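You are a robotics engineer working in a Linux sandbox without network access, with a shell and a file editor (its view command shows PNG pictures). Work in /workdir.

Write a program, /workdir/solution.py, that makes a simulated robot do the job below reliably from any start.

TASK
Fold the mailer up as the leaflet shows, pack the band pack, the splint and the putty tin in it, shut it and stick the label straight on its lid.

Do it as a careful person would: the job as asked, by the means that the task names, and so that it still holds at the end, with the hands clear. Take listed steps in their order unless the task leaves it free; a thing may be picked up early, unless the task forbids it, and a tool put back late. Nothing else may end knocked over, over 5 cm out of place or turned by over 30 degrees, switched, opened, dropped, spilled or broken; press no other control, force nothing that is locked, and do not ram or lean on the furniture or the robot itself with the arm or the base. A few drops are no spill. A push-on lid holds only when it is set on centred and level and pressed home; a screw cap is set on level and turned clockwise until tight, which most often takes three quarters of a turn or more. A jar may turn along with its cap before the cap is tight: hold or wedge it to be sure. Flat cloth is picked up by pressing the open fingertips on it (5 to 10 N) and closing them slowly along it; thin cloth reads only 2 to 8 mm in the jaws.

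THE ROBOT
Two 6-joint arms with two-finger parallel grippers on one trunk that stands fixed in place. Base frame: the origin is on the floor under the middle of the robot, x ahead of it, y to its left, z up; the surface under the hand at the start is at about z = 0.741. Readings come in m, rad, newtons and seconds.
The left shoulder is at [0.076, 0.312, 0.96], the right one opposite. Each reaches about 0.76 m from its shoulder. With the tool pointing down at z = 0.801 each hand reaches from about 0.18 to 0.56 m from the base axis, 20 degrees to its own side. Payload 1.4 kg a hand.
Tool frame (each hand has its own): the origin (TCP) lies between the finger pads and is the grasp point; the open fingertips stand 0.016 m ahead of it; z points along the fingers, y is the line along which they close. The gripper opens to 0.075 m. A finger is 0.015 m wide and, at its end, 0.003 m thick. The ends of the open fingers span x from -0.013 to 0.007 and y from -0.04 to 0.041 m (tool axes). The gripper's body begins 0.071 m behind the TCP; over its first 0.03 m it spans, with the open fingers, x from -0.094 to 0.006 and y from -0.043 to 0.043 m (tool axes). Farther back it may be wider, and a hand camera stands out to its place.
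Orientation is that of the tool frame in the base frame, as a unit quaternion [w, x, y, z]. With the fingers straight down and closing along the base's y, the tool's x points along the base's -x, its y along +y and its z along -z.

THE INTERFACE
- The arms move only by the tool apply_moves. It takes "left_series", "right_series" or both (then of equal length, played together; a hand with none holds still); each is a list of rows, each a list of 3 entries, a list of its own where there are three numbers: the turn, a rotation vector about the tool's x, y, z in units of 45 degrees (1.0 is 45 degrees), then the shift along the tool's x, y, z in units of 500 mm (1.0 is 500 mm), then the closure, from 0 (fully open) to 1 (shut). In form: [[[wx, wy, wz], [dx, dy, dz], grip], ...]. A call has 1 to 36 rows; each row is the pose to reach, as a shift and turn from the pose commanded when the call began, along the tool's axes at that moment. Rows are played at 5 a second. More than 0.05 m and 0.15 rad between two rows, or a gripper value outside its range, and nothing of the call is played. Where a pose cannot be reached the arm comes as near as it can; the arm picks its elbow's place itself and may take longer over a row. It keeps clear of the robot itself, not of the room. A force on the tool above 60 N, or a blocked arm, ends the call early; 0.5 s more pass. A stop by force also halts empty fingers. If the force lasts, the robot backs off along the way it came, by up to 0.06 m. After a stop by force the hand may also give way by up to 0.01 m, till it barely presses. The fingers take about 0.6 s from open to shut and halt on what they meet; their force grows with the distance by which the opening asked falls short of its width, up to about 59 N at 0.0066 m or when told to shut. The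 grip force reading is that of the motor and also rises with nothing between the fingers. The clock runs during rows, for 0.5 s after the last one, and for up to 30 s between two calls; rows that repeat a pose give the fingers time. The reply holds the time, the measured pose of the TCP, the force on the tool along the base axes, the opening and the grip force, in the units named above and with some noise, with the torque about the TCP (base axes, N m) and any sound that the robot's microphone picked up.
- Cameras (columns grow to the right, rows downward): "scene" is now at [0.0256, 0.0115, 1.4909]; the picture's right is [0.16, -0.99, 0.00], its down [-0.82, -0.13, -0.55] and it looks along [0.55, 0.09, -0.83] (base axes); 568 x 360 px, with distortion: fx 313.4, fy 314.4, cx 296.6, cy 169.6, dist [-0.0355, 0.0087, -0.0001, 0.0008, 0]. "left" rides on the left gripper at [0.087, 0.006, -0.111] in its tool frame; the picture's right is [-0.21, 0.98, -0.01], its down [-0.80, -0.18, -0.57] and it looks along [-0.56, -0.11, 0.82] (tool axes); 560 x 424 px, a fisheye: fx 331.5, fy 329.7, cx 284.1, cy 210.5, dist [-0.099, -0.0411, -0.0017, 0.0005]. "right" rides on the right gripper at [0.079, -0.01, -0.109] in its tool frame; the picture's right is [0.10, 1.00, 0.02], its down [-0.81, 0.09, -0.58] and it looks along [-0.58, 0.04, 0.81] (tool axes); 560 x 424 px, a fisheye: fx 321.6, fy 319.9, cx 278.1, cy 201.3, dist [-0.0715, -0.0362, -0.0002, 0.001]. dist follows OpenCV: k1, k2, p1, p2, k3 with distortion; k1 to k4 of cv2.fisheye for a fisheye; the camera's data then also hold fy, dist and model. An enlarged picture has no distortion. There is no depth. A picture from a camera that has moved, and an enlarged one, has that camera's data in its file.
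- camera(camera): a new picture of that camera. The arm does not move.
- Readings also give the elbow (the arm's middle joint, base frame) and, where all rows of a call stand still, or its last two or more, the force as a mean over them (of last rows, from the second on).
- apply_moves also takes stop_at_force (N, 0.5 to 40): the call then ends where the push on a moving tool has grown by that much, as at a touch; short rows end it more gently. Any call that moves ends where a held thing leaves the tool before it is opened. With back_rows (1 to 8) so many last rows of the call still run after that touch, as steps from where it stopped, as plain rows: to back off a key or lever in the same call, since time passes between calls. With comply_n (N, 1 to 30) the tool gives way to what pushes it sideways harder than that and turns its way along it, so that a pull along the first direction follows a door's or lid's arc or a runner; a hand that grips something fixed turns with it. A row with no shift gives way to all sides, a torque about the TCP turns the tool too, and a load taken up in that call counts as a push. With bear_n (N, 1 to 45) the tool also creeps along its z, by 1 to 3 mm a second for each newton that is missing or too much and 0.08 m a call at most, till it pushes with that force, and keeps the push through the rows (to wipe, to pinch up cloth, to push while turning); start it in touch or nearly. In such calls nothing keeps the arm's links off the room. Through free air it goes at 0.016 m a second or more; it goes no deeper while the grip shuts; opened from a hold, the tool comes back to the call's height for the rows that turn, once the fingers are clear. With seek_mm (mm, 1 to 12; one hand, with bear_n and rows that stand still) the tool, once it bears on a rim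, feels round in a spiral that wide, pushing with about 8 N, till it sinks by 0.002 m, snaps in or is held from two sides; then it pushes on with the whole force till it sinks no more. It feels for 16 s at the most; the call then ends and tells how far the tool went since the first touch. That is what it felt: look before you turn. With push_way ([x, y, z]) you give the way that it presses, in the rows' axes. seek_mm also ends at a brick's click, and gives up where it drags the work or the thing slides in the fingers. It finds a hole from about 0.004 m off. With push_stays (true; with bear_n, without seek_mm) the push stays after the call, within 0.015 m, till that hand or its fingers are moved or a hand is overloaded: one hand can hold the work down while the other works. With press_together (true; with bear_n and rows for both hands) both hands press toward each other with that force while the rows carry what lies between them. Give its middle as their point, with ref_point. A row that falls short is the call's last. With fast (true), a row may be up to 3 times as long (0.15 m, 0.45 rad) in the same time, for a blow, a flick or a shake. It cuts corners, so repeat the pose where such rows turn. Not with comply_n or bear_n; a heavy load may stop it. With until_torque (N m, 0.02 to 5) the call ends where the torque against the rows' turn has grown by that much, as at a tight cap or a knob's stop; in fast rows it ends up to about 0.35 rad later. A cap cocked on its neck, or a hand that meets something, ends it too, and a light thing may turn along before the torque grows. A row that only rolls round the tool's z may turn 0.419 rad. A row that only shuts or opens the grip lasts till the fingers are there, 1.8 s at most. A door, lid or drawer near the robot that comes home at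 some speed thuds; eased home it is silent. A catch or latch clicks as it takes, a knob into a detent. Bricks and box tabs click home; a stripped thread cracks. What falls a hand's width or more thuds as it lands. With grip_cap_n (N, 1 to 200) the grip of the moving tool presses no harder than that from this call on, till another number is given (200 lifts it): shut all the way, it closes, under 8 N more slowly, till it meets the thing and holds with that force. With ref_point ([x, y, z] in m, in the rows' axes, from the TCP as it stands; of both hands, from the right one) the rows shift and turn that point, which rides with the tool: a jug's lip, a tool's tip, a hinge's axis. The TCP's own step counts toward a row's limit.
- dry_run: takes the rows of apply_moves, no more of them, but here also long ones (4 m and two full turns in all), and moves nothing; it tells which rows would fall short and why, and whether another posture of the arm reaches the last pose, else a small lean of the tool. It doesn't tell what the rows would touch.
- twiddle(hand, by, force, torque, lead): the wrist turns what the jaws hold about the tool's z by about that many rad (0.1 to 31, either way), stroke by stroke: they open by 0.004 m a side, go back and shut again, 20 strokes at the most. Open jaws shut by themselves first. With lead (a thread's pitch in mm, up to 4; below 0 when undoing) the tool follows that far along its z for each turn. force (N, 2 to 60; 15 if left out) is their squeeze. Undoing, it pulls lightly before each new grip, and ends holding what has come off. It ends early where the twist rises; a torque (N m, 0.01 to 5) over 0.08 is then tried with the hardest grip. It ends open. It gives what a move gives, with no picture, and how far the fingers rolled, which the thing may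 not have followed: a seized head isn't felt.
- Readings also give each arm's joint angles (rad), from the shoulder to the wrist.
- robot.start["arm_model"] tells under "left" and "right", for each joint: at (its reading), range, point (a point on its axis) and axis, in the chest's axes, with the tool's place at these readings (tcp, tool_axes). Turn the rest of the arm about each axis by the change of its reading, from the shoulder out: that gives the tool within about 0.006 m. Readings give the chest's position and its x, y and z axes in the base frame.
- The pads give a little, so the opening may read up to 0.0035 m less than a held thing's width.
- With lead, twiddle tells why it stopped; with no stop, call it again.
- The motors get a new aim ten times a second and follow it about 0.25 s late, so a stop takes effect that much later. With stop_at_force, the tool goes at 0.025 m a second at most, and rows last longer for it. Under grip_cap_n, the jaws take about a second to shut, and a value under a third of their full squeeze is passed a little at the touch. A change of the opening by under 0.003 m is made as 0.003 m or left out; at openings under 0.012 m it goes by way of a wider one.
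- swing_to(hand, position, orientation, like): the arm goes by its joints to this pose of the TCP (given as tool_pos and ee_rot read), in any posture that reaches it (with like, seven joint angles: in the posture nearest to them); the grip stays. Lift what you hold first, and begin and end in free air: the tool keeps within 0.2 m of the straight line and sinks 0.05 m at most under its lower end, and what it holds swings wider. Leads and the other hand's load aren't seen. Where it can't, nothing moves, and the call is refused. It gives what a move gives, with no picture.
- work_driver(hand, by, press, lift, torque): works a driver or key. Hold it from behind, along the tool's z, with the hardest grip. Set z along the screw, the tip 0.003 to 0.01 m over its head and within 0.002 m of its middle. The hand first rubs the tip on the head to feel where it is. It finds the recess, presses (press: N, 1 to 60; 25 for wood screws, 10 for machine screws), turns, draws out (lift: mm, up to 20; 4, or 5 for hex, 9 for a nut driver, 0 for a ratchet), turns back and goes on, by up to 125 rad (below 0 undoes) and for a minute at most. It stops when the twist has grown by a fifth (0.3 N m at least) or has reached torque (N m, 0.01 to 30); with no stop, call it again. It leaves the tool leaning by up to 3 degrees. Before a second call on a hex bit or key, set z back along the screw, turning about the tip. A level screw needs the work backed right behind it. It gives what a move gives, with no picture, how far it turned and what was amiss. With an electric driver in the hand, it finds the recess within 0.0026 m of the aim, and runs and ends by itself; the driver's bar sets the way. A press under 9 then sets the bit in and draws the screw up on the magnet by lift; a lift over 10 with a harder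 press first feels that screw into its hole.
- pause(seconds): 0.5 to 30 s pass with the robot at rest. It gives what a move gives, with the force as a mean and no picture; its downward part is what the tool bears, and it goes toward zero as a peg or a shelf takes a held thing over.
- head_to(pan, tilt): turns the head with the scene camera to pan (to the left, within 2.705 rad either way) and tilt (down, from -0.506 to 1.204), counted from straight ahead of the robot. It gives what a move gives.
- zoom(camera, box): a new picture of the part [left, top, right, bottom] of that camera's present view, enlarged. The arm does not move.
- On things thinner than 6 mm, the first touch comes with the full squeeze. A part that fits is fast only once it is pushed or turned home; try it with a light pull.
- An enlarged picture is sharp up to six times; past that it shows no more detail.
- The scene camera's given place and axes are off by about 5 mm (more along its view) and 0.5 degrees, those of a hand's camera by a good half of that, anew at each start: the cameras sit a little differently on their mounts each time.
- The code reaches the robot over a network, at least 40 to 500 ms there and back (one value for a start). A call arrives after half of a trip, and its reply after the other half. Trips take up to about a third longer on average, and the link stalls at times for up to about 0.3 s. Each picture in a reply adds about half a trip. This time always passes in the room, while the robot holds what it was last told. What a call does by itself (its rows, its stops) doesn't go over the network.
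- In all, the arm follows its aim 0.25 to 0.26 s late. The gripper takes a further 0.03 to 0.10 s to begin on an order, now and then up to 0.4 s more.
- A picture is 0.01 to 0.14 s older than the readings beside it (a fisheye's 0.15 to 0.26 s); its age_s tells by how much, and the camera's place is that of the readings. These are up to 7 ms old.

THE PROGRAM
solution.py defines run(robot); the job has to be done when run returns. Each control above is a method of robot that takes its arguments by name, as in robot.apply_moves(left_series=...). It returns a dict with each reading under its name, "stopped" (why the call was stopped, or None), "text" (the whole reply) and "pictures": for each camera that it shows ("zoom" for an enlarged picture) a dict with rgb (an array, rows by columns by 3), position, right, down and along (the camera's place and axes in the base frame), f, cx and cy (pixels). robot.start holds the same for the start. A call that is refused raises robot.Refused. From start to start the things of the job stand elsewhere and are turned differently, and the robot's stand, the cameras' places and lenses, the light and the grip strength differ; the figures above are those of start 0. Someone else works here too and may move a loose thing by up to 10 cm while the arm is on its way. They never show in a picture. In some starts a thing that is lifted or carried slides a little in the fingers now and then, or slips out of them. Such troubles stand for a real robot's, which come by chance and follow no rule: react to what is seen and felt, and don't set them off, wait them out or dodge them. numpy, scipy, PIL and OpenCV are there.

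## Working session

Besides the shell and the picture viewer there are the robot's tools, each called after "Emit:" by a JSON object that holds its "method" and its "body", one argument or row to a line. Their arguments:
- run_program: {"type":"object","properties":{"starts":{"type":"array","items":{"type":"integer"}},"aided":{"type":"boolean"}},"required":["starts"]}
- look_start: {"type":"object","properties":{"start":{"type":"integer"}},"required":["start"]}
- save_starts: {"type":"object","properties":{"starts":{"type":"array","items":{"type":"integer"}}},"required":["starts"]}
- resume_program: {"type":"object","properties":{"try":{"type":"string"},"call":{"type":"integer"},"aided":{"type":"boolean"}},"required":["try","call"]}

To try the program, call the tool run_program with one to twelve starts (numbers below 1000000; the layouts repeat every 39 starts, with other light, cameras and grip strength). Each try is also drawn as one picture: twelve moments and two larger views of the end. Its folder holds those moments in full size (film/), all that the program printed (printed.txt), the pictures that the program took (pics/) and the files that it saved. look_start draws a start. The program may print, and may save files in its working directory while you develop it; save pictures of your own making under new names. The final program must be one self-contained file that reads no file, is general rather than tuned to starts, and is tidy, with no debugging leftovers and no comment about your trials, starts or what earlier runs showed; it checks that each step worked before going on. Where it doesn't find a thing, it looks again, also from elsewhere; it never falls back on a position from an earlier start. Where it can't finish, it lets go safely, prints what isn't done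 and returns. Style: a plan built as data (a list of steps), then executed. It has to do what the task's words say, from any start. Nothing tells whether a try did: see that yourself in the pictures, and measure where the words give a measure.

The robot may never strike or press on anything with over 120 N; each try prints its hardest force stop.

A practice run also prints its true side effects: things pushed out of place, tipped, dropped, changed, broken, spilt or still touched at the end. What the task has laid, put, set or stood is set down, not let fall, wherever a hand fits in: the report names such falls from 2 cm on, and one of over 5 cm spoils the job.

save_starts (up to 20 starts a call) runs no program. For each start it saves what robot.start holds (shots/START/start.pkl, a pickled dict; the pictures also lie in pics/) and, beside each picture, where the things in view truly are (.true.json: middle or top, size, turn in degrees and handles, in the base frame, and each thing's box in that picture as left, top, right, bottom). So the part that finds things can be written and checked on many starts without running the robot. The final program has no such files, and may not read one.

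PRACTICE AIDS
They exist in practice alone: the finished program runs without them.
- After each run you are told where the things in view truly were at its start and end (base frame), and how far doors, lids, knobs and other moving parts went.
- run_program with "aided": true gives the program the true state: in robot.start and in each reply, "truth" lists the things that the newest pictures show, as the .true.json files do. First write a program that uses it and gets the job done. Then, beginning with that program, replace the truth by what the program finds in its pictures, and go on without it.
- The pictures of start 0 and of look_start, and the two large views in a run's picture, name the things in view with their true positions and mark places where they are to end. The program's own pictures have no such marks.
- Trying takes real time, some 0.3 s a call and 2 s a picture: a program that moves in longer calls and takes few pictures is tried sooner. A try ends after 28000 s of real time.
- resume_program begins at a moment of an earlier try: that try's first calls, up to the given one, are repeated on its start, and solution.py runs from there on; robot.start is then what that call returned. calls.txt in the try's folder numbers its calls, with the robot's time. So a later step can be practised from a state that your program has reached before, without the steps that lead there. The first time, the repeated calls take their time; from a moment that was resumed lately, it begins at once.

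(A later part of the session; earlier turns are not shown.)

```bash
cd /workdir; python3 - <<'E'
import sys;sys.path.insert(0,'tools')
from ed import *
sub('src/label.py','''def corner_grasp(frame, point, slope, roll=0, opening=0, back=0, **more):''','''def corner_grasp(frame, point, slope, rolls=(0,), opening=0, back=0, **more):''',
'''    Where the wrist needs it, the tool is a little steeper and less rolled.''','''    Where the wrist needs it, the tool is a little steeper, or has another of the rolls than the first.''',
'''    easings = np.array([(steeper, less * roll) for steeper in (0, 7, 14) for less in (0, 0.5, 1)])
    turns = np.vstack([rot(-EX * (slope + steeper) * DEG) @ rot(EY * (roll - less) * DEG) @ flat for steeper, less in easings])''',
'''    tilts = np.array(list(product((slope, slope + 7, slope + 14), rolls)))
    turns = np.vstack([rot(-EX * down * DEG) @ rot(EY * roll * DEG) @ flat for down, roll in tilts])''',
'''np.sum((easings / 12) ** 2, 1)''','''np.sum(((tilts - tilts[0]) / 12) ** 2, 1)''',
'''(42, -34, 0), 6, 0, *jaws)''','''(42, -34, 0), 6, [0], *jaws)''',
'''(42, -33, high), 20, roll, force''','''(42, -33, high), 20, [roll], force''',
'''(42, -30, high), 20, roll) for''','''(42, -30, high), 20, {roll, 0}) for''')
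sub('src/label.py','''[corner_grasp(frame, (42, -30, high), 20, {roll, 0}) for high, roll in ((60, -8), (100, 0))]''','''[corner_grasp(frame, (42, -30, 60), 20, (-8, -4, 0)), corner_grasp(frame, (42, -30, 100), 20)]''',
'''        ((42, -11, 85), 32, 16), ((42, -11, 57), 32, 16), ((42, -23, 42), 32, 10), ((42, -29, 27), 32, 5),
        ((42, -32, 11), 32, 0), ((42, -28, 17), 32, 0, 14), ((62, -48, 29), 32, 0, 14), ((98, -72, 32), 32, 0, 14))]''',
'''        ((42, -11, 85), 16, 0), ((42, -11, 57), 16, 0), ((42, -23, 42), 10, 0), ((42, -29, 27), 5, 0),
        ((42, -32, 11), 0, 0), ((42, -28, 17), 0, 14), ((62, -48, 29), 0, 14), ((98, -72, 32), 0, 14))]''',
'''[corner_grasp(aim, *station, speed=0.03, swing=90) for station in (''','''[corner_grasp(aim, point, 32, (roll, roll / 2, 0), opening, speed=0.03, swing=90) for point, roll, opening in (''')
E
sh b.sh; cat > tmp/lp.py <<E
import glob
def roll_of(b,T):
    R=(inverse(b.label)@T)[:3,:3];y=R[:,1]*np.sign(R[2,1]);return '%d/%d/%d%s'%(round(math.atan2(y[0],y[2])/DEG),round(math.asin(-R[2,2])/DEG),math.atan2(-R[0,2],R[1,2])/DEG,'-+'[int(R[2,1]>0)])
for n in list(range(39))+['154_start323']:
    try: b=(fsnap if n!='154_start323' else rsnap)(n,'shut the lid')
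    except Exception as e: continue
    try:
        p,l,_=plan_labelling(b);q,r=solve_arm('right',b.pushed(p)[5]);print(n,pstr(b.label),*[roll_of(b,T) for T in p.poses[[2,5]]],'%.2f'%r,q/DEG)
    except Trouble as e: print(n,pstr(b.label),e)
print(JOINT_LOW/DEG,JOINT_HIGH/DEG)
E
sh p.sh < tmp/lp.py
```

```text
0 [784 -195 816] -46 0/6/-20- -13/15/-20- 0.05 [2 73 -26 -40 -21 -115]
1 [663 -359 813] -105 0/13/4- -13/21/4- 0.34 [-2 47 28 -62 8 -98]
2 [626 -321 823] -93 0/13/4- -13/21/4- 0.26 [-4 42 39 -68 -4 -103]
3 [662 -281 822] -62 0/13/-12- -13/17/-12- 0.08 [-6 50 24 -64 -21 -113]
5 [514 -235 820] -58 0/6/20+ -13/23/21+ 0.39 [-21 42 18 -5 -66 33]
7 [451 -279 823] -86 0/11/28+ -13/23/29+ 0.49 [-32 27 53 -38 -60 49]
10 [542 -343 806] -105 0/20/-4- -13/26/-4- 0.33 [4 36 54 -69 22 -94]
12 [660 -149 809] -109 0/6/4- -13/21/4- 0.60 [27 53 12 -44 41 -84]
13 [515 -190 818] -63 0/20/4- -13/21/4- 0.08 [1 37 59 -80 -29 -113]
18 [442 -198 822] -61 0/12/20+ -13/23/21+ 0.44 [-20 30 45 -27 -63 40]
20 [484 -267 817] -96 0/19/-21- -13/21/-21- 0.33 [24 37 59 -69 48 -87]
22 [647 -159 813] -113 0/13/4- -13/21/4- 0.65 [28 51 14 -42 45 -80]
23 [568 -90 823] -99 0/19/21- -13/29/22- 0.60 [30 32 40 -49 16 -84]
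25 [739 -160 815] -96 0/6/4- -13/21/4- 0.41 [18 58 -2 -43 19 -94]
26 [574 -224 822] -111 0/13/4- -13/21/4- 0.46 [24 40 42 -61 39 -84]
27 [591 -216 820] -69 0/13/4- -13/21/4- 0.12 [-0 40 43 -69 -24 -111]
31 [546 -293 814] -79 0/20/4- -13/21/4- 0.13 [-9 39 56 -81 -23 -111]
34 [592 -275 814] -65 0/13/-4- -13/19/-4- 0.06 [-8 44 42 -72 -28 -115]
35 [622 -300 821] -93 0/13/4- -13/21/4- 0.28 [-0 42 40 -69 -1 -102]
36 [511 -182 815] -110 0/13/4- -13/21/4- 0.45 [35 38 51 -62 49 -78]
38 [521 -179 823] -122 0/12/20- -13/23/21- 0.52 [35 33 51 -58 43 -73]
154_start323 [600 -363 823] -67 0/12/-20- -13/15/-20- 0.08 [-14 48 39 -80 -16 -113]
[-143 -88 -88 -88 -88 -118] [143 118 85 88 88 118]
```

```bash
cd /workdir; cat > exp/pf.py <<'E'
def go(b):
    b.angles.update(lid=90,tuck=100);b.seen.update(b.angles);find_mailer(b);find_label(b)
    st=plan_labelling(b)[0]
    b.play(b.begin(st)[:1]);b.home_in('right',st.poses[1]);b.rig.grip('right',1)
    L=b.label;Li=inverse(L);a=b.arms['right'];c0=np.array(TRUTH['label']['centre'])
    T0=st.poses[3];tip0=apply(T0,TIP)
    for k,(turn,f) in enumerate([(None,0),((0,0,0),(0,0,2.5)),((0,0,0),(0,0,4)),((0,0,0),(-2,0,4)),((0,0,0),(0,2,4)),((0,0,0),(2,0,4)),((0,0,0),(0,-2,4)),((10,0,0),(0,0,4)),((-10,0,0),(0,0,4)),((0,0,6),(0,0,4)),((0,0,-6),(0,0,4)),((0,-4,0),(0,0,4)),((0,-8,0),(0,0,4)),((0,-12,0),(0,0,4))]):
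        if turn:
            T=pushing('right',about(tip0,L[:3,:3]@np.array(turn)*DEG)@T0,L[:3,:3]@f)
            b.rig.move({'right':[T]},.02)
        b.eyes.close_up(b.label[:3,3],.1,.07);t=TRUTH['label'];tip=apply(Li@a.at,TIP)*1e3
        log(turn,f,'#%d'%NOW[1],'tip',tip,'z',(Li@a.at)[:3,2]*99,'y',(Li@a.at)[:3,1]*99,'F',Li[:3,:3]@a.force,'lab',Li[:3,:3]@(t['centre']-c0)*1e3,t['tilt'])
        if tip[2]>26: log('OFF at',k);break
E
sh r.sh 161_start323 596 pf
```

```text
(no output)
```

Emit:
{"method": "resume_program", "body": {
  "try": "161_start323",
  "call": 626,
  "aided": true
}}

```text
start 323: the program ran to its end; ended at 1356 s after 35 calls; force stops 0; side effects: kit label is still touched; picture: runs/165_start323/film.png
truly, at the start (base frame, m): mailer middle [0.41, -0.058, 0.745], turned -108.0 degrees; band pack middle [0.538, 0.242, 0.753], turned -97.0 degrees; mailer inside top [0.414, -0.06, 0.747], turned -108.0 degrees; splint middle [0.329, 0.233, 0.753], turned 97.0 degrees; putty tin middle [0.356, -0.394, 0.753], turned 56.0 degrees; label middle [0.609, -0.357, 0.819], turned -66.0 degrees; mailer right outer wall middle [0.369, -0.187, 0.745], turned to 0.0 degrees (shut 90.0, open 0.0); mailer right wall top middle [0.359, -0.22, 0.745], turned to 0.0 degrees (shut 90.0, open 0.0); mailer right inner wall middle [0.348, -0.253, 0.745], turned to 0.0 degrees (shut 90.0, open 0.0); mailer right front ear middle [0.284, -0.152, 0.745], turned to -0.0 degrees (shut 90.0, open 0.0); mailer front wall middle [0.322, -0.03, 0.745], turned to 0.0 degrees (shut 90.0, open 0.0); mailer right back ear middle [0.459, -0.208, 0.745], turned to 0.0 degrees (shut 90.0, open 0.0); mailer left front ear middle [0.362, 0.091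, 0.745], turned to -0.0 degrees (shut 90.0, open 0.0); mailer back wall middle [0.499, -0.087, 0.745], turned to -0.0 degrees (shut 90.0, open 0.0); mailer left outer wall middle [0.451, 0.07, 0.745], turned to 0.0 degrees (shut 90.0, open 0.0); mailer right lid wing middle [0.552, -0.225, 0.745], turned to 0.0 degrees (shut 90.0, open 0.0)
truly, at the end (base frame, m): label middle [0.627, -0.361, 0.85], turned -73.0 degrees; label feeder middle [0.643, -0.343, 0.781], turned -66.0 degrees; mailer left wall top middle [0.416, 0.142, 0.809], turned to 79.9 degrees (shut 90.0, open 0.0); mailer right wall top middle [0.418, -0.058, 0.809], turned to 80.6 degrees (shut 90.0, open 0.0); mailer right outer wall middle [0.418, -0.062, 0.777], turned to 89.6 degrees (shut 90.0, open 0.0); mailer right inner wall middle [0.418, -0.055, 0.778], turned to 98.6 degrees (shut 90.0, open 0.0); mailer left outer wall middle [0.415, 0.145, 0.777], turned to 89.6 degrees (shut 90.0, open 0.0); mailer left inner wall middle [0.416, 0.138, 0.778], turned to 99.4 degrees (shut 90.0, open 0.0)
truly, parts that move: mailer right outer wall turns from 90 (shut) to 0 (open) degrees: 0 at the start, 0 to 89.6 on the way, 89.6 at the end; mailer right wall top turns from 90 (shut) to 0 (open) degrees: 0 at the start, 0 to 80.6 on the way, 80.6 at the end; mailer right inner wall turns from 90 (shut) to 0 (open) degrees: 0 at the start, 0 to 98.6 on the way, 98.6 at the end; mailer right front ear turns from 90 (shut) to 0 (open) degrees: -0 at the start, -0 to -0 on the way, -0 at the end; mailer front wall turns from 90 (shut) to 0 (open) degrees: 0 at the start, 0 to 0 on the way, 0 at the end; mailer right back ear turns from 90 (shut) to 0 (open) degrees: 0 at the start, 0 to 0 on the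 way, 0 at the end; mailer left front ear turns from 90 (shut) to 0 (open) degrees: -0 at the start, -0 to 89.5 on the way, 89.5 at the end; mailer back wall turns from 90 (shut) to 0 (open) degrees: -0 at the start, -0 to -0 on the way, -0 at the end
```

```bash
cd /workdir; cat runs/165_start323/log.txt | cut -c1-150; grep zoom runs/165_start323/calls.txt | tail -16 | cut -d' ' -f1 | tr '\n' ' '
```

```text
  SEEN [1328s] [412 36 748] -90 err[-5 -6] -0.9 c[94] 0s | lid=90 Lw=83(!89)
  LABEL [600 -363 823] -67 err[-9 -6] -0.8 dz4.4
None 0 #611 tip [42 -33 6] z [34 91 -18] y [1 -20 -97] F [-2 -6 1] lab [0 0 0] 0
(0, 0, 0) (0, 0, 2.5) #613 tip [43 -32 11] z [34 88 -30] y [1 -32 -94] F [1 1 -4] lab [0 0 2] 0
(0, 0, 0) (0, 0, 4) #615 tip [42 -32 12] z [34 88 -30] y [1 -33 -93] F [0 -1 -5] lab [0 0 2] 0
(0, 0, 0) (-2, 0, 4) #617 tip [41 -31 11] z [33 88 -31] y [2 -33 -93] F [-1 -2 -0] lab [0 0 2] 0
(0, 0, 0) (0, 2, 4) #619 tip [41 -31 13] z [34 88 -30] y [2 -33 -93] F [-1 -4 -4] lab [0 0 2] 0
(0, 0, 0) (2, 0, 4) #621 tip [45 -34 12] z [35 87 -31] y [1 -33 -93] F [-4 -4 -1] lab [0 0 2] 0
(0, 0, 0) (0, -2, 4) #623 tip [45 -34 12] z [35 87 -31] y [1 -33 -93] F [-0 2 -4] lab [0 0 2] 0
(10, 0, 0) (0, 0, 4) #625 tip [43 -34 7] z [34 91 -18] y [0 -19 -97] F [-2 -4 -0] lab [0 0 0] 0
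   MOVED label [1353s] [0 1 4] 0 run>go
(-10, 0, 0) (0, 0, 4) #627 tip [44 -32 15] z [34 82 -44] y [1 -47 -87] F [-0 3 -8] lab [-1 0 4] 0
(0, 0, 6) (0, 0, 4) #629 tip [44 -33 11] z [27 90 -31] y [3 -33 -93] F [-1 4 -4] lab [0 0 2] 0
   MOVED label [1356s] [18 -4 26] -7 run>go
(0, 0, -6) (0, 0, 4) #631 tip [48 -23 40] z [45 86 -20] y [4 -25 -96] F [0 0 -3] lab [11 15 28] 6
OFF at 10
597 625 626 635 637 641 643 645 647 649 651 653 655 657 659 661 
```

```bash
cd /workdir; grep -n "self.card\|fill_holes" -B2 -A2 src/sight.py | head -70; sed -n '/^def lid_angle/,/^$/p' src/sight.py; grep -n "^def about" -A4 src/core.py; sh s.sh 154_start313 "lock the left" | head -14 | cut -c1-190;  sh s.sh 154_start329 "lock the left" | head -12 | cut -c1-260
```

```text
113-        if not parts:
114-            raise Trouble("the mailer is not in sight")
115:        self.card = binary_fill_holes(parts[0])
116:        self.gain = cv2.resize(np.maximum(teal, 0.5 * self.card) - 0.4, None, fx=0.5, fy=0.5, interpolation=cv2.INTER_AREA)
117-        dx, dy = (cv2.Sobel(cv2.GaussianBlur(self.contrast, (0, 0), 0.7), -1, *order) for order in ((1, 0), (0, 1)))
118-        edges, heading = cv2.Canny(dx.astype(np.int16), dy.astype(np.int16), 18, 30, L2gradient=True) > 0, np.arctan2(-dy, -dx)
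--
197-        def centred(x):
198-            middles = [self.view.on_plane(np.argwhere(mask).mean(0)[::-1] * scale, self.height) if mask.any() else 0
199:                       for mask, scale in ((self.card[::2, ::2], 2), (self.silhouette(self.places(x)), 2))]
200-            return x + np.pad((middles[0] - middles[1])[:2], (0, len(x) - 2))
201-
--
242-        mask = self.silhouette(self.places(x)) > 0
243-        mask[mask] = self.view.on_plane(2 * np.argwhere(mask)[:, ::-1], self.height)[:, 0] > IN_SIGHT
244:        card = cv2.resize(self.card.astype(np.uint8), mask.shape[::-1]) > 0
245-        return *self.unpack(x), np.sum(mask & card) / np.sum(mask | card)
246-
def lid_angle(view, mailer):
    """A lowered lid has much the same outline at any angle. Its fold tells it: from behind, the first edge across the box."""
    angles, beside_label = np.arange(LOWERED, 93, 0.25), [(x, 244, 0) for x in (*range(-84, -50), *range(64, 84))]
    places = mailer @ np.array([folded({"back": 90, "lid": angle})["lid"] for angle in angles])
    shades = hues(sample(view.rgb, view.project(apply(places, np.array(beside_label) * MM))))
    steps = np.linalg.norm(np.median(shades[8:] - shades[:-8], axis=1), axis=1)
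    steps[unit(apply(inverse(places[:-8]), view.pose[:3, 3]))[:, 2] > -0.04] = 0
    first = np.argmax(steps >= min(0.08, steps.max()))
    return float(min(90, angles[first + np.argmax(steps[first:first + 10]) + 4]))
83:def about(point, vector):
84-    """A turn by a rotation vector about a line through a point."""
85-    R = rot(vector)
86-    return pose(R, point - R @ np.asarray(point, float))
87-
@#371] lock left side (0); MOVED mailer [-38 43 57] -49 ; F=78(!85) B=85 Lfe=5(!84) Lbe=66 Lo=36(!52) Li=29 Lw=109 Rfe=83 Rbe=-30 Ro=51 Ri=71(!28) Rw=9(!0);PRINT Could not lock left side: le
#391] turn in left front ear (1); DRAG 6 to [395 40 743] -90; F=78(!85) B=90 lid=3 Lfe=-5 Lbe=79 Lo=9 Li=22 Lw=110 Rfe=83 Rbe=68(!84) Ro=60(!50) Ri=97(!28) Rw=10(!0); MOVED band pack [-2 -21
#441] stand front wall up (2); DRAG 5 to [400 36 743] -90; F=72 B=102 lid=-4 tuck=-8 Lfe=18 Lbe=30 Lo=45 Li=50 Lw=77 Rfe=88(!83) Rbe=70 Ro=64(!45) Ri=97(!27) Rw=20(!0); DRAG 6 to [400 36 743
#521] stand front wall up (3);PRINT Could not stand front wall up: left hand has no reach at stop 0 of its stroke @raise_front>plan>plan_stroke.; F=59 B=106 lid=79 Lfe=38 Lbe=77 Lo=30 Li=20 
#528] stand front wall up (4);PRINT Could not stand front wall up: left hand has no reach at stop 0 of its stroke @raise_front>plan>plan_stroke.; F=58 B=111 lid=76 Lfe=37 Lbe=77 Lo=29 Li=16 

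@#344] lock left side (0); F=92 B=86 Lfe=90 Lbe=85 Lo=49 Li=30 Rfe=90 Rbe=85 Ro=46(!42) Ri=28; >> right hand : row 3 (row 3: arm would meet robot's body; short by 0.003 m and 0.017 rad) ; F=91 B=85 Lfe=90 Lbe=85 Lo=53 Li=105 Rfe=88 Rbe=84 Ro=43 Ri=28
#375] lock left side (1);PRINT Could not lock left side: there is no place for mailer where hands have room @bring_to>best_place.; F=91 B=85 Lfe=90 Lbe=85 Lo=53 Li=105 Rfe=88 Rbe=84 Ro=45 Ri=29
#379] lock left side (2);PRINT Could not lock left side: there is no place for mailer where hands have room @bring_to>best_place.; F=91 B=85 Lfe=90 Lbe=85 Lo=54 Li=105 Rfe=88 Rbe=84 Ro=42 Ri=29
#383] lock left side (3);PRINT Could not lock left side: there is no place for mailer where hands have room @bring_to>best_place.; F=91 B=85 Lfe=90 Lbe=85 Lo=53 Li=105 Rfe=88 Rbe=84 Ro=45 Ri=30
#387] lock left side (4);PRINT Could not lock left side: there is no place for mailer where hands have room @bring_to>best_place.; F=91 B=85 Lfe=90 Lbe=85 Lo=53 Li=105 Rfe=88 Rbe=84 Ro=43 Ri=28
#391] lock left side (5);PRINT Could not lock left side: there is no place for mailer where hands have room @bring_to>best_place.; F=91 B=85 Lfe=90 Lbe=85 Lo=53 Li=105 Rfe=89 Rbe=84 Ro=45 Ri=29
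#395] lock left side (6);PRINT Could not lock left side: there is no place for mailer where hands have room @bring_to>best_place.; F=91 B=85 Lfe=90 Lbe=85 Lo=53 Li=105 Rfe=89 Rbe=84 Ro=43 Ri=28;PRINT NOT DONE;
```

```bash
cd /workdir; for r in 154_start328 154_start331 154_start313; do echo $r; sh s.sh $r "lift the front" "turn in the left back" | grep "STEP\|SEEN\|PRINT" | head -12 | sed 's/cpu.*//; s/err.*c\[/c[/' | cut -c1-150; done; grep -h -A12 "stand the back wall up (0)" runs/15[04]_*/log.txt | grep -B1 "STEP.*stand the front" | grep SEEN | sed 's/.*|//'
```

```text
154_start328
154_start331
154_start313
 F=78 B=86 Lbe=-11 Li=11 Rbe=-4
 F=80 B=89 Lbe=-21 Li=10 Rbe=-6
 F=79 B=87 Lbe=-14 Li=11 Rbe=-4
 F=77 B=90 lid=6 Lbe=-7 Rbe=-19 Ri=7
 F=64 B=89 lid=10 Lbe=-5 Rbe=-12 Ri=11
 F=79 B=92 Lbe=-26 Li=10 Rbe=-17
 F=77 B=87 Lbe=-4 Rbe=-15 Ri=7
 F=82 B=91 Lbe=-24 Li=12 Rbe=-15
 F=79 B=91 Lbe=-13 Rbe=-24 Ri=7
 F=79 B=86 Lbe=-4 Rbe=-12 Ri=9
 F=77 B=89 lid=-6 Ri=1(!9)
 F=67 B=89 lid=-8 Ri=0(!9)
 F=78 B=88 lid=3 Lbe=-4 Rbe=-19 Ro=3 Ri=7 Rw=-8
 F=78 B=84 Rbe=-6 Ri=8
 F=79 B=85 lid=3 Lbe=-2 Rbe=-4 Ri=8
 F=82 B=83 Lbe=-3 Li=11 Rbe=-4
 F=80 B=90 Lbe=-12 Rbe=-22 Ri=9
 F=78 B=92 Lbe=-17 Rbe=-27 Ri=9
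 F=75 B=91 Lbe=-14 Lw=12 Rbe=-24 Ri=12 Rw=-4
 F=79 B=90 Lbe=-21 Li=9 Rbe=-11
 F=81 B=88 lid=15 tuck=3 Lbe=-11 Li=9 Rbe=-5
 F=80 B=87 Lbe=-14 Li=9 Rbe=-4
```

```bash
cd /workdir; python3 - <<'E'
import glob,re
for f in sorted(glob.glob('runs/15[04]_*/log.txt')):
    L=open(f).read().split('\n');step='';out=[]
    last={}
    for l in L:
        if l.startswith('STEP'): step=re.search(r'\] (.*) cpu',l)[1]
        if 'SEEN' in l: last[step]=l.split('|')[1]
    def g(s,*ks): 
        t=last.get(s,'');return ' '.join(m[0].strip() for k in ks for m in [re.search(r' %s=\S+'%k,t)] if m)
    print(f[14:17],g('lift the front wall (0)','F'),g('lift the front wall (1)','F'),'>',g('lift the lid (0)','F','B','lid','Lw','Rw'),'>',g('stand the back wall up (0)','F','B','lid','Lw','Rw'),'/',g('stand the back wall up (1)','F','B','lid','Lw'),'>',g('stand the front wall up (0)','F','B'),'>',g('raise the right side (0)','F','B','lid','Lw','Rw'))
E
grep -A12 "stand the back wall up (0)" runs/154_start328/log.txt | cut -c1-200 | head -6;  grep -A12 "stand the back wall up (0)" runs/154_start331/log.txt | cut -c1-200 | head -6; grep "SEEN\|STEP" runs/154_start313/log.txt | sed -n '/stand the back/,/lock the left/p' | sed 's/cpu.*//; s/SEEN.*|//' | tr -d '\n' | sed 's/STEP/\n/g' | cut -c1-170
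```

```text
275 F=78  > F=78 B=47 > F=78 B=86 /  > F=86 B=85 > F=82 B=77
276 F=80  > F=80 B=47 > F=80 B=89 /  > F=91 B=90 > F=82 B=79
279 F=79  > F=79 B=46 > F=79 B=87 /  > F=86 B=87 > F=82 B=80
280 F=79  > F=79 B=47 > F=77 B=90 lid=6 /  > F=90 B=90 > F=85 B=80 lid=6
286 F=38 F=83 > F=83 B=45 > F=83 B=80 lid=-3 / F=84 B=83 lid=-3 >  > F=81 B=74 lid=-5
291 F=75  > F=76 B=45 > F=64 B=89 lid=10 /  > F=87 B=88 > F=85 B=76 lid=11
296 F=47 F=83 > F=83 B=45 Rw=-4 > F=83 B=88 Rw=-6 /  >  > F=82 B=78 Rw=-6
298 F=80  > F=80 B=47 > F=79 B=92 /  > F=91 B=92 > F=81 B=80
304 F=78  > F=78 B=46 > F=77 B=87 /  > F=86 B=87 > F=82 B=79
308 F=35 F=83 > F=83 B=46 > F=82 B=91 /  > F=93 B=91 > F=83 B=81
309 F=79  > F=79 B=45 > F=79 B=91 /  > F=92 B=91 > F=82 B=78
311 F=79  > F=78 B=44 > F=79 B=86 /  > F=88 B=85 > F=81 B=75
313 F=74  > F=74 B=46 > F=77 B=89 lid=-6 /  > F=67 B=89 > F=80 B=72
316 F=23 F=82 > F=83 B=45 Rw=29 > F=78 B=88 lid=3 Rw=-8 /  > F=88 B=84 > F=83 B=76 lid=3 Rw=-8(!-26)
320 F=78  > F=78 B=46 > F=78 B=84 /  > F=85 B=80 > F=82 B=76
321 F=79  > F=79 B=47 > F=79 B=85 lid=3 /  > F=87 B=82 > F=83 B=78
323 F=34 F=82 > F=82 B=46 > F=82 B=83 /  > F=86 B=82 > F=81 B=76
324 F=80  > F=80 B=45 > F=80 B=90 /  > F=92 B=91 > F=83 B=80
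326 F=80  > F=80 B=47 > F=78 B=92 /  > F=92 B=93 > F=84 B=79
327   >  >  /  >  > 
328 F=79  > F=80 B=46 Rw=-3 > F=75 B=91 Lw=12 Rw=-4 /  > F=89 B=92 > F=84 B=82 Lw=13 Rw=-4
329 F=80  > F=79 B=47 > F=79 B=90 /  > F=90 B=91 > F=84 B=81
331 F=58 F=81 > F=58 B=43 > F=46 B=90 lid=15 /  > F=85 B=88 > F=82 B=78 lid=17
333 F=80  > F=80 B=47 > F=80 B=87 /  > F=90 B=88 > F=83 B=78
STEP [348s #157] stand the back wall up (0) cpu 20
  CARRY putty tin [345 282 731] -2 to [396 428 731] -0
  SEEN [376s] [391 -85 731] -90 err[1 0] -0.2 c[96] 0s | F=79 B=46 Lbe=4 Ri=10 Rw=-3
  ITEM putty tin [395 422 731] -3 err[2 -2] 49.1 size[50 50 18] [52 52 18] tilt 0 in [-507 2 0] 87
  CARRY band pack [493 205 731] 34 to [320 548 731] -0
  SEEN [409s] [392 -85 731] -90 err[2 0] -0.2 c[96] 0s | F=79 B=46 Lbe=4 Ri=10 Rw=-3
STEP [376s #168] stand the back wall up (0) cpu 26
  DRAG 4 to [383 25 735] -86, got to [383 25 735] -86
  SEEN [403s] [387 23 735] -86 err[-1 -6] 0.0 c[93] 0s | F=58 B=42 tuck=5 Li=8 Rbe=7
   MOVED mailer [426s] [10 -3 0] -3 
   [426s] 6/6 lag[2 -11 -15]: l tip[-27 8 46] z[5 -2 -7] F[-4 3 9] o0 r tip[139 -26 -3] z[-4 2 -8] F[2 0 26] o0  Rbe=-5 F=46 B=140 lid=35
  SEEN [453s] [396 20 735] -89 err[-1 -6] -0.3 c[94] 1s | F=46 B=90 lid=15 Lbe=-12 Li=8 Rbe=-5

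 [385s #188] stand the back wall up (0)    F=77 B=89 lid=-6 Ri=1(!9)
 [434s #204] stand the front wall up (0)    F=67 B=89 lid=-8 Ri=0(!9)
 [484s #220] stand the front wall up (1)    F=84 B=79 Lbe=-5 Ri=0(!9)
 [535s #236] turn in the left back ear (0)    F=83 B=77 Lbe=-5 Ri=0(!9)   F=83 B=74 Lbe=84 Ri=0(!9)
 [601s #264] turn in the left front ear (0)    F=79 B=74 Lfe=88 Lbe=84 Ri=0(!9)
 [644s #279] turn in the right back ear (0)    F=78 B=73 Lfe=88 Lbe=84 Rbe=87 Ri=0(!9)
 [685s #292] turn in the right front ear (0)    F=79 B=72 Lfe=87 Lbe=84 Rfe=85 Rbe=86 Ri=0(!9)
 [726s #306] crease the left side (0)    F=84 B=72 lid=3 Lfe=86 Lbe=83 Lo=8 Rfe=85 Rbe=85 Ri=0(!9)
 [769s #323] raise the left side (0)    F=79 B=72 Lfe=85 Lbe=81 Lo=50 Li=29(!24) Rfe=84 Rbe=86 Ri=0(!9)
 [813s #339] crease the right side (0)    F=82 B=72 Lfe=88 Lbe=85 Lo=54 Li=24 Rfe=82 Rbe=84 Ro=9 Ri=6
 [859s #356] raise the right side (0)    F=80 B=72 Lfe=88(!84) Lbe=86 Lo=54 Li=24 Rfe=83 Rbe=84 Ro=52 Ri=32(!28)
 [901s #371] lock the left side (0) 
```

```bash
cd /workdir; sed -n 98,116p src/sight.py; grep -n "^LOWERED" src/*.py; grep -h ">>" runs/15[04]_*/log.txt | sed 's/\[[0-9]*s\]//' | cut -c1-230 | grep -v "click\|left the tool" | sort | uniq -c | sort -rn | head; cat src/slide.py
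```

```text
BEND_INDEX = {name: 3 + k for k, name in enumerate(BENDS)}


def rolled(angles, hand):
    return angles[f"{hand} top"] + angles[f"{hand} inner"]


class MailerFit:
    """Finds the place and the creases with which the mailer looks as in a view."""

    def __init__(self, view, height, locked=None):
        self.view, self.height, self.contrast, self.locked = view, height, greenness(view.rgb), locked or {}
        self.expected = None  # the likeliest state
        teal = tealness(view.rgb)
        parts = blobs(closed(teal > 0.5, 7), 1200)
        if not parts:
            raise Trouble("the mailer is not in sight")
        self.card = binary_fill_holes(parts[0])
        self.gain = cv2.resize(np.maximum(teal, 0.5 * self.card) - 0.4, None, fx=0.5, fy=0.5, interpolation=cv2.INTER_AREA)
src/sight.py:96:LOWERED = 36  # the angle from which the lid hides its flaps
      1    >>   right hand out of reach, approached as far as the arm can: row 3 (row 3: the arm would meet the robot's body; short by 0.003 m and 0.017 rad) 
      1    >>   right hand out of reach, approached as far as the arm can: row 10 (row 10: the arm would meet the robot's body; short by 0.01 m and 0.035 rad) raise_back>hold>bear_down
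      1    >>   left hand out of reach, approached as far as the arm can: row 2 (row 2: the arm would meet the robot's body; short by 0.005 m and 0.0 rad) 
      1    >>   left hand out of reach, approached as far as the arm can: row 16 (row 16: the arm would meet the other arm; short by 0.003 m and 0.0 rad) 


# ---------------------------------------------------------------- putting the mailer where the hands can work

@dataclass
class Stand:
    """Where the mailer should lie for a step. Spots are (x, y, radius) in its frame, in mm."""

    ahead: float = None  # of the robot; with none, the mailer stays where it is
    bare: tuple = ()  # spots where the fingers need the bare table
    hidden: tuple = ()  # spots where nothing to be packed should be left


def carried_along(bench, stop, frames):
    """The same stop with the mailer at each of these poses."""
    return [replace(stop, poses=step @ stop.poses, without=tuple(PANELS)[1:])
            for step in inverse(bench.mailer) @ frames]


def within_reach(bench, frames):
    """Whether a hand could take the mailer's handle at these poses, with its wrist clear of the trunk."""
    found = np.zeros(frames.shape[:-2], bool)
    for hand in HANDS:
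        for grasp in by_handle(hand, handle_of(bench), bench.angles, 68).poses[1:18:3]:
            T = frames @ grasp
            found |= (solve_arm(hand, T)[1] > 0.1) & (apply(T, (-0.045, 0, -0.2))[..., 0] > 0.21)
    return found


def plan_dragging(bench, frames):
    """A stroke that takes the mailer by its handle along a way, as far as one hand can go with it."""
    handle, counts = handle_of(bench), {min(len(frames), most) for most in (12, 9, 7, 5, 4, 3, 2)}
    good_ends = np.append(within_reach(bench, frames[:-1]), True)
    for count, opening in product(sorted(counts, key=lambda count: (good_ends[count - 1], count), reverse=True), (44, 68)):
        for hand in nearer_hands(frames[count // 2] @ pose(None, PANELS[handle][3].mean(0))):
            way = carried_along(bench, by_handle(hand, handle, bench.angles), frames[1:count])
            with contextlib.suppress(Trouble):
                return bench.plan(hand, pinching([by_handle(hand, handle, bench.angles, opening), *way]))
    raise Trouble(f"no hand can draw the mailer by its {handle}")


def drag(bench, frames):
    stroke = plan_dragging(bench, frames)
    with bench.pinch(stroke) as rest:
        bench.play(rest)
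        bench.home_in(stroke.hand, stroke.poses[-1], 3 * MM)
        bench.shift(frames[len(rest.stops)])


def outline_of(bench):
    places = folded(bench.angles)
    return np.vstack([apply(places[name], along_outline(panel[3], 0.03)[0]) for name, panel in PANELS.items()])


def from_fixtures(bench):
    return distances(bench.things["feeder"], bench.things["leaflet"])


def best_place(bench, stand, action, content):
    """The pose of the mailer nearest to a stand's at which an action can be planned; content favours the present one."""
    here = np.array([*bench.mailer[:2, 3], yaw_of(bench.mailer)])
    scales = np.array([0.025, 0.06, 8 * DEG])
    wanted = np.array([stand.ahead, 0.04, -90 * DEG]) + scales * bench.whim[0] * (1.5, 1, 0.5)
    offsets = np.stack(np.meshgrid(np.arange(-3, 6, 0.25), np.arange(-2, 4.5, 0.25), np.arange(-3, 3.1, 0.5)), -1).reshape(-1, 3)
    offsets = np.vstack([wrap(here - wanted) / scales, offsets])
    x, y, yaw = (wanted + offsets * scales).T
    places = level(x, y, bench.mailer[2, 3], yaw)
    far = from_fixtures(bench)
    spare = np.minimum(far[cells(apply(places, outline_of(bench)))].min(1) - 0.005,
                       bench.inland(apply(places, PANELS["floor"][3])).min(1))
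    for spot in np.array(stand.bare) * MM:
        points = apply(places, spot * (1, 1, 0))
        spare = np.minimum.reduce([spare, far[cells(points)] - spot[2], bench.inland(points) - 0.012])
    costs = np.where((spare > 0.008) & (x > 0.305), np.sum(offsets ** 2, 1) + np.maximum(0, 0.022 - spare) / 0.002, np.inf)
    costs[0] = np.sum(offsets[0] ** 2) if spare[0] > 0 else np.inf
    ranks = np.sqrt(costs)
    ranks[0] -= content
    for _ in range(30):
        k = np.argmin(ranks)
        if np.isfinite(ranks[k]) and bench.rehearse(action, places[k]):
            return places[k] if k else bench.mailer
        ranks[np.linalg.norm(offsets - offsets[k], axis=1) < 0.9] = np.inf
    raise Trouble("there is no place for the mailer where the hands have room")


def frames_through(bench, stations, counts):
    """Poses of the mailer along stations (x and y of its hub, its yaw), with so many steps between each two."""
    legs = [stations[..., k, None, :] + np.diff(stations, axis=-2)[..., k, None, :] * np.arange(1, count + 1)[:, None] / count
            for k, count in enumerate(counts) if count]
    x, y, yaw = np.moveaxis(np.concatenate([stations[..., :1, :], *legs], -2), -1, 0)
    return level(x, y, bench.mailer[2, 3], yaw) @ pose(None, -HUB)


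def cells_swept(bench, frames):
    return cells(apply(frames.reshape(-1, 4, 4), outline_of(bench)).reshape(*frames.shape[:-2], -1, 3))


def way_to(bench, goal):
    """Poses that take the mailer to a goal on the table, clear of the fixtures and past few loose things."""
    start, end = (np.append(apply(T, HUB)[:2], yaw_of(T)) for T in (bench.mailer, goal))
    turn = wrap(end[2] - start[2])
    vias = [start[:2], end[:2], *GRID[75:145:7, 160:280:8, :2].reshape(-1, 2)]
    stations = np.array([[start, (*via, start[2] + a * turn), (*via, start[2] + b * turn), (*end[:2], start[2] + turn)]
                         for via in vias for a, b in ((1, 1), (0, 1), (0.5, 0.5), (0, 0))])
    legs = np.linalg.norm(np.diff(stations, axis=1) * (1, 1, 0.17), axis=2)
    counts = 6, 10, 6
    frames = frames_through(bench, stations, counts)
    swept = cells_swept(bench, frames)
    steps = np.repeat(legs / counts, counts, 1)
    lag = np.clip(start[2] - np.unwrap(yaw_of(frames)), -8 * DEG, 8 * DEG)  # the card trails a turn of its handle
    pivot = PANELS[handle_of(bench)][3].mean(0)
    trailing = frames @ level(*pivot, lag) @ pose(None, -pivot)
    crowding = np.interp(from_fixtures(bench), (0.008, 0.016, 0.035), (8, 1, 0))
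    crowded = crowding[swept].sum(2) + 0.5 * crowding[cells_swept(bench, trailing)].sum(2)
    costs = np.sum(steps * (1 + crowded[:, 1:]), 1) + 0.01 * (legs > 0).sum(1)
    costs += 20 * np.maximum(0, 0.09 - bench.inland(stations).min(1))
    costs += 4 * (1 - within_reach(bench, frames[:, 1::2]).mean(1))
    costs += sum(0.1 * (distances(bench.things[name])[swept].min((1, 2)) < 0.012) for name in loose_items(bench))
    k = np.argmin(costs)
    return frames_through(bench, stations[k], np.ceil(legs[k] / 0.04 - 0.01).astype(int))


def spot_points(place, spots, scale=1.0):
    rings = np.vstack([share * rim_of((2, 2, 0), True)[0][::4] for share in (0.3, 0.65, 1)])
    return [apply(place, ((x, y, 0) + scale * radius * rings) * MM) for x, y, radius in spots]


def hindering(bench, action):
    """The fewest loose things without which an action can be planned."""
    loose = loose_items(bench)
    choices = (names for count in range(len(loose) + 1) for names in combinations(loose, count))
    return next((names for names in choices if bench.rehearse(action, bench.mailer, set(loose) - set(names))), ())


def bring_to(bench, attempt, stand, action):
    """Moves the mailer to the best place for an action, after taking loose things out of its way."""
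    if bench.angles != bench.seen:
        find_mailer(bench)
    for round_ in range(14):
        glance_at_items(bench)
        goal = best_place(bench, stand, action, 1.2 + 0.1 * round_) if stand.ahead and bench.angles["lid"] < LOWERED else bench.mailer
        frames = [goal] if goal is bench.mailer else way_to(bench, goal)
        needed = spot_points(frames[-1], stand.bare, 0.6 + 0.25 * attempt) + spot_points(frames[-1], stand.hidden)
        if len(frames) > 1:
            needed += [apply(blend(A, B, np.array([0.5, 1])), outline_of(bench)).reshape(-1, 3) for A, B in zip(frames, frames[1:])]
        from_needed, from_card = distances(*needed), distances(apply(bench.mailer, outline_of(bench)))
        in_the_way = [name for name in loose_items(bench) if from_needed[cells(bench.things[name])].min()
                      < min(0.012, from_card[cells(bench.things[name])].min())]
        if len(frames) == 1:
            in_the_way += hindering(bench, action)
        if not in_the_way and len(frames) == 1:
            return
        with bench.trying("make room"):
            if in_the_way:
                set_aside(bench, min(in_the_way, key=lambda name: bench.items[name].place[0, 3]), frames[-1], needed)
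            else:
                drag(bench, frames)
        find_mailer(bench)
```

```bash
cd /workdir; python3 - <<'E'
import sys;sys.path.insert(0,'tools')
from ed import *
# shut: inline NIP
sub('src/shut.py','''NIP = [122, 66, 124, 151, 39, 17]


''','','NIP[0], NIP[1], 5','122 + 3 * attempt, 66, 5','NIP[3], 95','min(151 + 6 * attempt, 166), 95','lid - NIP[5]','lid - 17','3 + NIP[4] *','3 + 39 *','"tuck", NIP[4])','"tuck", 39)','angle, NIP[2],','angle, 124,')
sub('src/shut.py','''def bend_tuck(''','''def flatten_wing(bench, attempt, hand):
    """A wing that has got bent forward would catch the side wall as it rolls in."""
    wing = f"{hand} wing"
    work_flap(bench, bench.plan(hand, flap_bending(hand, wing, bench.angles, -24 - 0.5 * bench.angles[wing], 0, 1)))


def bend_tuck(''')
sub('src/plan.py','crease(f"{hand} wing"), 85, 78','crease(f"{hand} wing"), 81, 78','crease("front"), 58, 46','crease("front"), 68, 50',
'''    *[Step(f"lock the {hand} side", partial(lock_side, hand=hand), achieved(f"{hand} side"), stand=TRAY, tries=7) for hand in HANDS],
''','''    *[step for hand in HANDS for step in (
        Step(f"flatten the {hand} wing", partial(flatten_wing, hand=hand), partial(wing_flatness, hand=hand), -7, -11, TRAY),
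        Step(f"lock the {hand} side", partial(lock_side, hand=hand), achieved(f"{hand} side"), stand=TRAY, tries=7))],
''','''def achieved(what)''','''def wing_flatness(bench, hand):
    """A wing has to stay flat till its side is locked."""
    return 0 if f"{hand} side" in bench.achieved else -bench.angles[f"{hand} wing"]


def achieved(what)''','''    for arm in bench.arms.values():
        arm.wariness *= bool(attempt)
''','''    for arm in bench.arms.values():
        arm.wariness *= attempt % 2
        arm.leeway = min(attempt, 4) * 1.5 * MM
''')
sub('src/motion.py','''        self.update(start)
        self.closure''','''        self.leeway = 0.0  # and a narrower one for things, where the room was too tight
        self.astray = False  # whether it fell short of what it was last told
        self.update(start)
        self.closure''','away.min(1) * MM,','away.min(1) * MM + self.arm.leeway * touching,',
'''        arm.told = arm.sent = read
''','''        arm.told, arm.sent, arm.astray = read, read, False
''',
'''            if not reply["stopped"] and "out of reach" not in reply["text"]:
                continue
''','''            for hand in rows:
                self.arms[hand].astray |= f"{hand} hand out of reach" in reply["text"]
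            shortfalls = np.array(re.findall(r"short by (\\S+) m and (\\S+) rad", reply["text"]), float).reshape(-1, 2)
            if not reply["stopped"] and np.all(shortfalls < (0.008, 0.04)):
                continue
''','''                if reply["stopped"] or f"{hand} hand out of reach" in reply["text"]:''','''                if reply["stopped"] or self.arms[hand].astray:''')
sub('src/work.py','''        arm = self.arms[hand]
        joints =''','''        arm = self.arms[hand]
        if arm.astray:
            self.rig.come_to_rest(hand)
        joints =''')
sub('src/fold.py','''        stroke = bench.plan("right", ear_pressing(f"right {wall} ear", bench.angles))
        bench.play(bench.begin(stroke)[:-2])''','''        stroke = bench.plan("right", ear_pressing(f"right {wall} ear", bench.angles))
        bench.hold([(-x, y) for x in (45, 25, 65) for y in (0, -20)], stroke, press=12)
        bench.play(bench.begin(stroke)[:-2])''')
sub('src/sight.py','def __init__(self, view, height, locked=None):','def __init__(self, view, height, locked=None, convex=False):',
'''        self.card = binary_fill_holes(parts[0])
''','''        self.card = binary_fill_holes(parts[0])
        if convex:
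            hull = cv2.convexHull(np.argwhere(self.card)[:, ::-1].astype(np.int32))
            self.card = cv2.fillConvexPoly(self.card.astype(np.uint8), hull, 1) > 0
''')
sub('src/look.py','height, bench.locked_creases())','height, bench.locked_creases(), bench.seen["lid"] > 80)')
sub('src/label.py','20, [roll], force','20, (roll, 0.6 * roll), force','''    bench.play(bench.begin(peeling)[:1])
    bench.home_in("right", peeling.poses[1])
    bench.rig.grip("right", 1)
    bench.play(peeling[3:])
''','''    peel_label(bench, peeling)
''','''def is_labelled''','''def peel_label(bench, stroke):
    """The hand springs up as the label comes off; where it does not, a twist frees the label."""
    bench.play(bench.begin(stroke)[:1])
    bench.home_in("right", stroke.poses[1])
    bench.rig.grip("right", 1)
    bench.play(stroke[3:-3])
    pull = stroke[-3:-2]
    for twist in (0, -7, 7, -12, 12):
        bench.play(replace(pull, poses=about(apply(pull.poses[0], TIP), EZ * twist * DEG) @ pull.poses))
        if bench.short_of(pull)[2] < -13 * MM:
            bench.play(stroke[-2:])
            return
    raise Trouble("the label clings to its feeder")


def is_labelled''')
E
sh b.sh; grep -h "out of reach" runs/1[0-5]*/log.txt | grep -v "short by" | head -3 | cut -c1-250; grep -h "out of reach" runs/1[0-5]*/log.txt | grep "rows\|, [0-9]" | head -3 | cut -c1-300; sh p.sh <<E
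import glob,os
for r in sorted(glob.glob('/workdir/runs/15[04]_*')):
    r=os.path.basename(r)
    try: b=rsnap(r,'lock the left')
    except Exception: continue
    s=r[-3:]
    for wall in ('front','back'):
        try:
            st=b.plan("right", ear_pressing(f"right {wall} ear", b.angles));T=b.pinning([(-x, y) for x in (45, 25, 65) for y in (0, -20)], st, press=12);s+=' %s'%(apply(inverse(b.mailer)@T,TIP)[:2]*1e3)
        except Trouble as e: s+=' '+str(e)[:60]
    for h in HANDS:
        b.angles[h+' wing']=13
        try: 
            st=b.plan(h,flap_bending(h,h+' wing',b.angles,-30,0,1));s+=' '+h[0]+'ok'
            s+=str(int(b.rehearse(partial(flatten_wing,hand=h),b.mailer)))
        except Trouble as e: s+=' '+str(e)[:50]
        b.angles[h+' wing']=0
    print(s)
E
```

```text
275 [-45 -0] [-45 -20] the left hand has no reach at stop 5 of its stroke the right hand has no reach at stop 6 of its strok
276 [-45 -0] [-45 -20] the left hand has no reach at stop 5 of its stroke the right hand has no reach at stop 5 of its strok
279 [-45 -0] [-45 -20] the left hand has no reach at stop 5 of its stroke the right hand has no reach at stop 7 of its strok
280 [-45 -0] [-25 -0] the left hand has no reach at stop 6 of its stroke the right hand has no reach at stop 6 of its strok
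286 [-45 -0] [-45 -0] the left hand has no room at stop 1 of its stroke  the right hand has no room at stop 5 of its stroke
291 [-45 -0] [-25 -0] the left hand has no reach at stop 5 of its stroke rok0
296 [-45 0] [-45 -20] the left hand has no reach at stop 5 of its stroke the right hand has no reach at stop 6 of its strok
298 [-45 0] [-45 -20] the left hand has no reach at stop 6 of its stroke the right hand has no reach at stop 6 of its strok
304 [-45 0] [-45 -20] the left hand has no reach at stop 5 of its stroke the right hand has no reach at stop 7 of its strok
308 [-45 0] [-45 -20] the left hand has no reach at stop 6 of its stroke the right hand has no reach at stop 6 of its strok
309 [-45 -0] [-45 -20] the left hand has no reach at stop 4 of its stroke the right hand has no reach at stop 6 of its strok
311 [-45 -0] [-45 -20] the left hand has no room at stop 1 of its stroke  the right hand has no room at stop 5 of its stroke
313 [-45 -0] the left hand has no room at stop 0 of its stroke @pinning>h the left hand has no reach at stop 4 of its stroke the right hand has no reach at stop 5 of its strok
316 [-45 0] [-45 -20] the left hand has no reach at stop 5 of its stroke the right hand has no reach at stop 6 of its strok
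320 [-45 -0] [-45 -20] the left hand has no reach at stop 4 of its stroke the right hand has no reach at stop 6 of its strok
321 [-45 0] [-45 -20] the left hand has no reach at stop 5 of its stroke the right hand has no reach at stop 6 of its strok
323 [-45 0] [-25 -20] the left hand has no reach at stop 6 of its stroke the right hand has no reach at stop 5 of its strok
324 [-45 -0] [-45 -20] the left hand has no reach at stop 7 of its stroke the right hand has no reach at stop 5 of its strok
326 [-45 -20] [-45 -20] the left hand has no reach at stop 6 of its stroke the right hand has no reach at stop 6 of its strok
328 [-45 -0] [-45 -20] the left hand has no reach at stop 7 of its stroke the right hand has no reach at stop 7 of its strok
329 [-45 -0] [-45 -20] the left hand has no reach at stop 6 of its stroke the right hand has no reach at stop 6 of its strok
331 [-45 -0] the left hand has no room at stop 0 of its stroke @pinning>h lok1 rok1
333 [-45 0] [-45 -20] the left hand has no reach at stop 6 of its stroke the right hand has no reach at stop 6 of its strok
```

```bash
cd /workdir; grep -n "wing" src/blank.py; python3 - <<'E'
import sys;sys.path.insert(0,'tools')
from ed import *
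sub('src/shut.py','def flap_bending(hand, flap, angles, over, rest, press):','def flap_bending(hand, flap, angles, over, rest, press, higher=0):',
'''    skews, (radius, clear) = np.arange(20, 71, 10), (24, 88) if flap == "tuck" else (20, 65)
''','''    skews, (radius, clear) = np.arange(20 - higher, 71, 10), (24, 88) if flap == "tuck" else (20, 65)
    x, y = flap_spot(hand, flap, radius)
''','astride(flap, *flap_spot(hand, flap, radius),','astride(flap, x, y + higher,','bench.angles[wing], 0, 1)','bench.angles[wing], 0, 0, 30)')
sub('src/fold.py','for x in (45, 25, 65) for y in (0, -20)]','for x in (45, 25, 65) for y in (0, -20, -38)]')
E
sh b.sh; cat > tmp/lp.py <<E
import glob,os
for r in sorted(glob.glob('/workdir/runs/15[04]_*')):
    r=os.path.basename(r)
    try: b=rsnap(r,'lock the left')
    except Exception: continue
    s=r[-3:]
    for wall in ('back',):
        try:
            st=b.plan("right", ear_pressing(f"right {wall} ear", b.angles));T=b.pinning([(-x, y) for x in (45, 25, 65) for y in (0, -20,-38)], st, press=12);s+=' %s'%(apply(inverse(b.mailer)@T,TIP)[:2]*1e3)
        except Trouble as e: s+=' '+str(e)[:60]
    for h in HANDS:
        b.angles[h+' wing']=13
        try: 
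            st=b.plan(h,flap_bending(h,h+' wing',b.angles,-30,0,0,30));s+=' '+h[0]+'ok'
            s+=str(int(b.rehearse(partial(flatten_wing,hand=h),b.mailer)))
        except Trouble as e: s+=' '+str(e)[4:39]
        b.angles[h+' wing']=0
    print(s)
E
sh p.sh < tmp/lp.py
```

```text
31:        "wing": ("lid", 92.2, [(92.2, 126.5), (99, 127), (110, 131.5), (128, 148), (145.7, 176.5),
44:LID_PANELS = ("lid", "tuck", "left wing", "right wing")
275 [-45 -20] left hand has no reach at stop 4 of right hand has no reach at stop 5 o
276 [-45 -20] left hand has no reach at stop 5 of right hand has no reach at stop 5 o
279 [-45 -20] left hand has no reach at stop 4 of right hand has no reach at stop 6 o
280 [-25 -0] left hand has no reach at stop 5 of right hand has no reach at stop 6 o
286 [-45 -0] left hand has no reach at stop 0 of right hand has no room at stop 5 of
291 [-25 -0] left hand has no reach at stop 0 of right hand has no reach at stop 7 o
296 [-45 -20] left hand has no reach at stop 5 of right hand has no reach at stop 6 o
298 [-45 -20] left hand has no reach at stop 5 of right hand has no reach at stop 6 o
304 [-45 -20] left hand has no reach at stop 4 of right hand has no reach at stop 6 o
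308 [-45 -20] left hand has no reach at stop 5 of right hand has no reach at stop 5 o
309 [-45 -20] left hand has no reach at stop 4 of right hand has no reach at stop 6 o
311 [-45 -20] left hand has no reach at stop 0 of right hand has no room at stop 5 of
313 the left hand has no room at stop 0 of its stroke @pinning>h left hand has no reach at stop 4 of right hand has no reach at stop 5 o
316 [-45 -20] left hand has no reach at stop 5 of right hand has no reach at stop 5 o
320 [-45 -20] left hand has no reach at stop 4 of right hand has no reach at stop 6 o
321 [-45 -20] left hand has no reach at stop 5 of right hand has no reach at stop 5 o
323 [-25 -20] left hand has no reach at stop 5 of right hand has no reach at stop 5 o
324 [-45 -20] left hand has no reach at stop 6 of right hand has no reach at stop 5 o
326 [-45 -20] left hand has no reach at stop 5 of right hand has no reach at stop 6 o
328 [-45 -20] left hand has no reach at stop 6 of right hand has no reach at stop 6 o
329 [-45 -20] left hand has no reach at stop 5 of right hand has no reach at stop 6 o
331 the left hand has no room at stop 0 of its stroke @pinning>h lok1 rok1
333 [-45 -20] left hand has no reach at stop 5 of right hand has no reach at stop 5 o
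```

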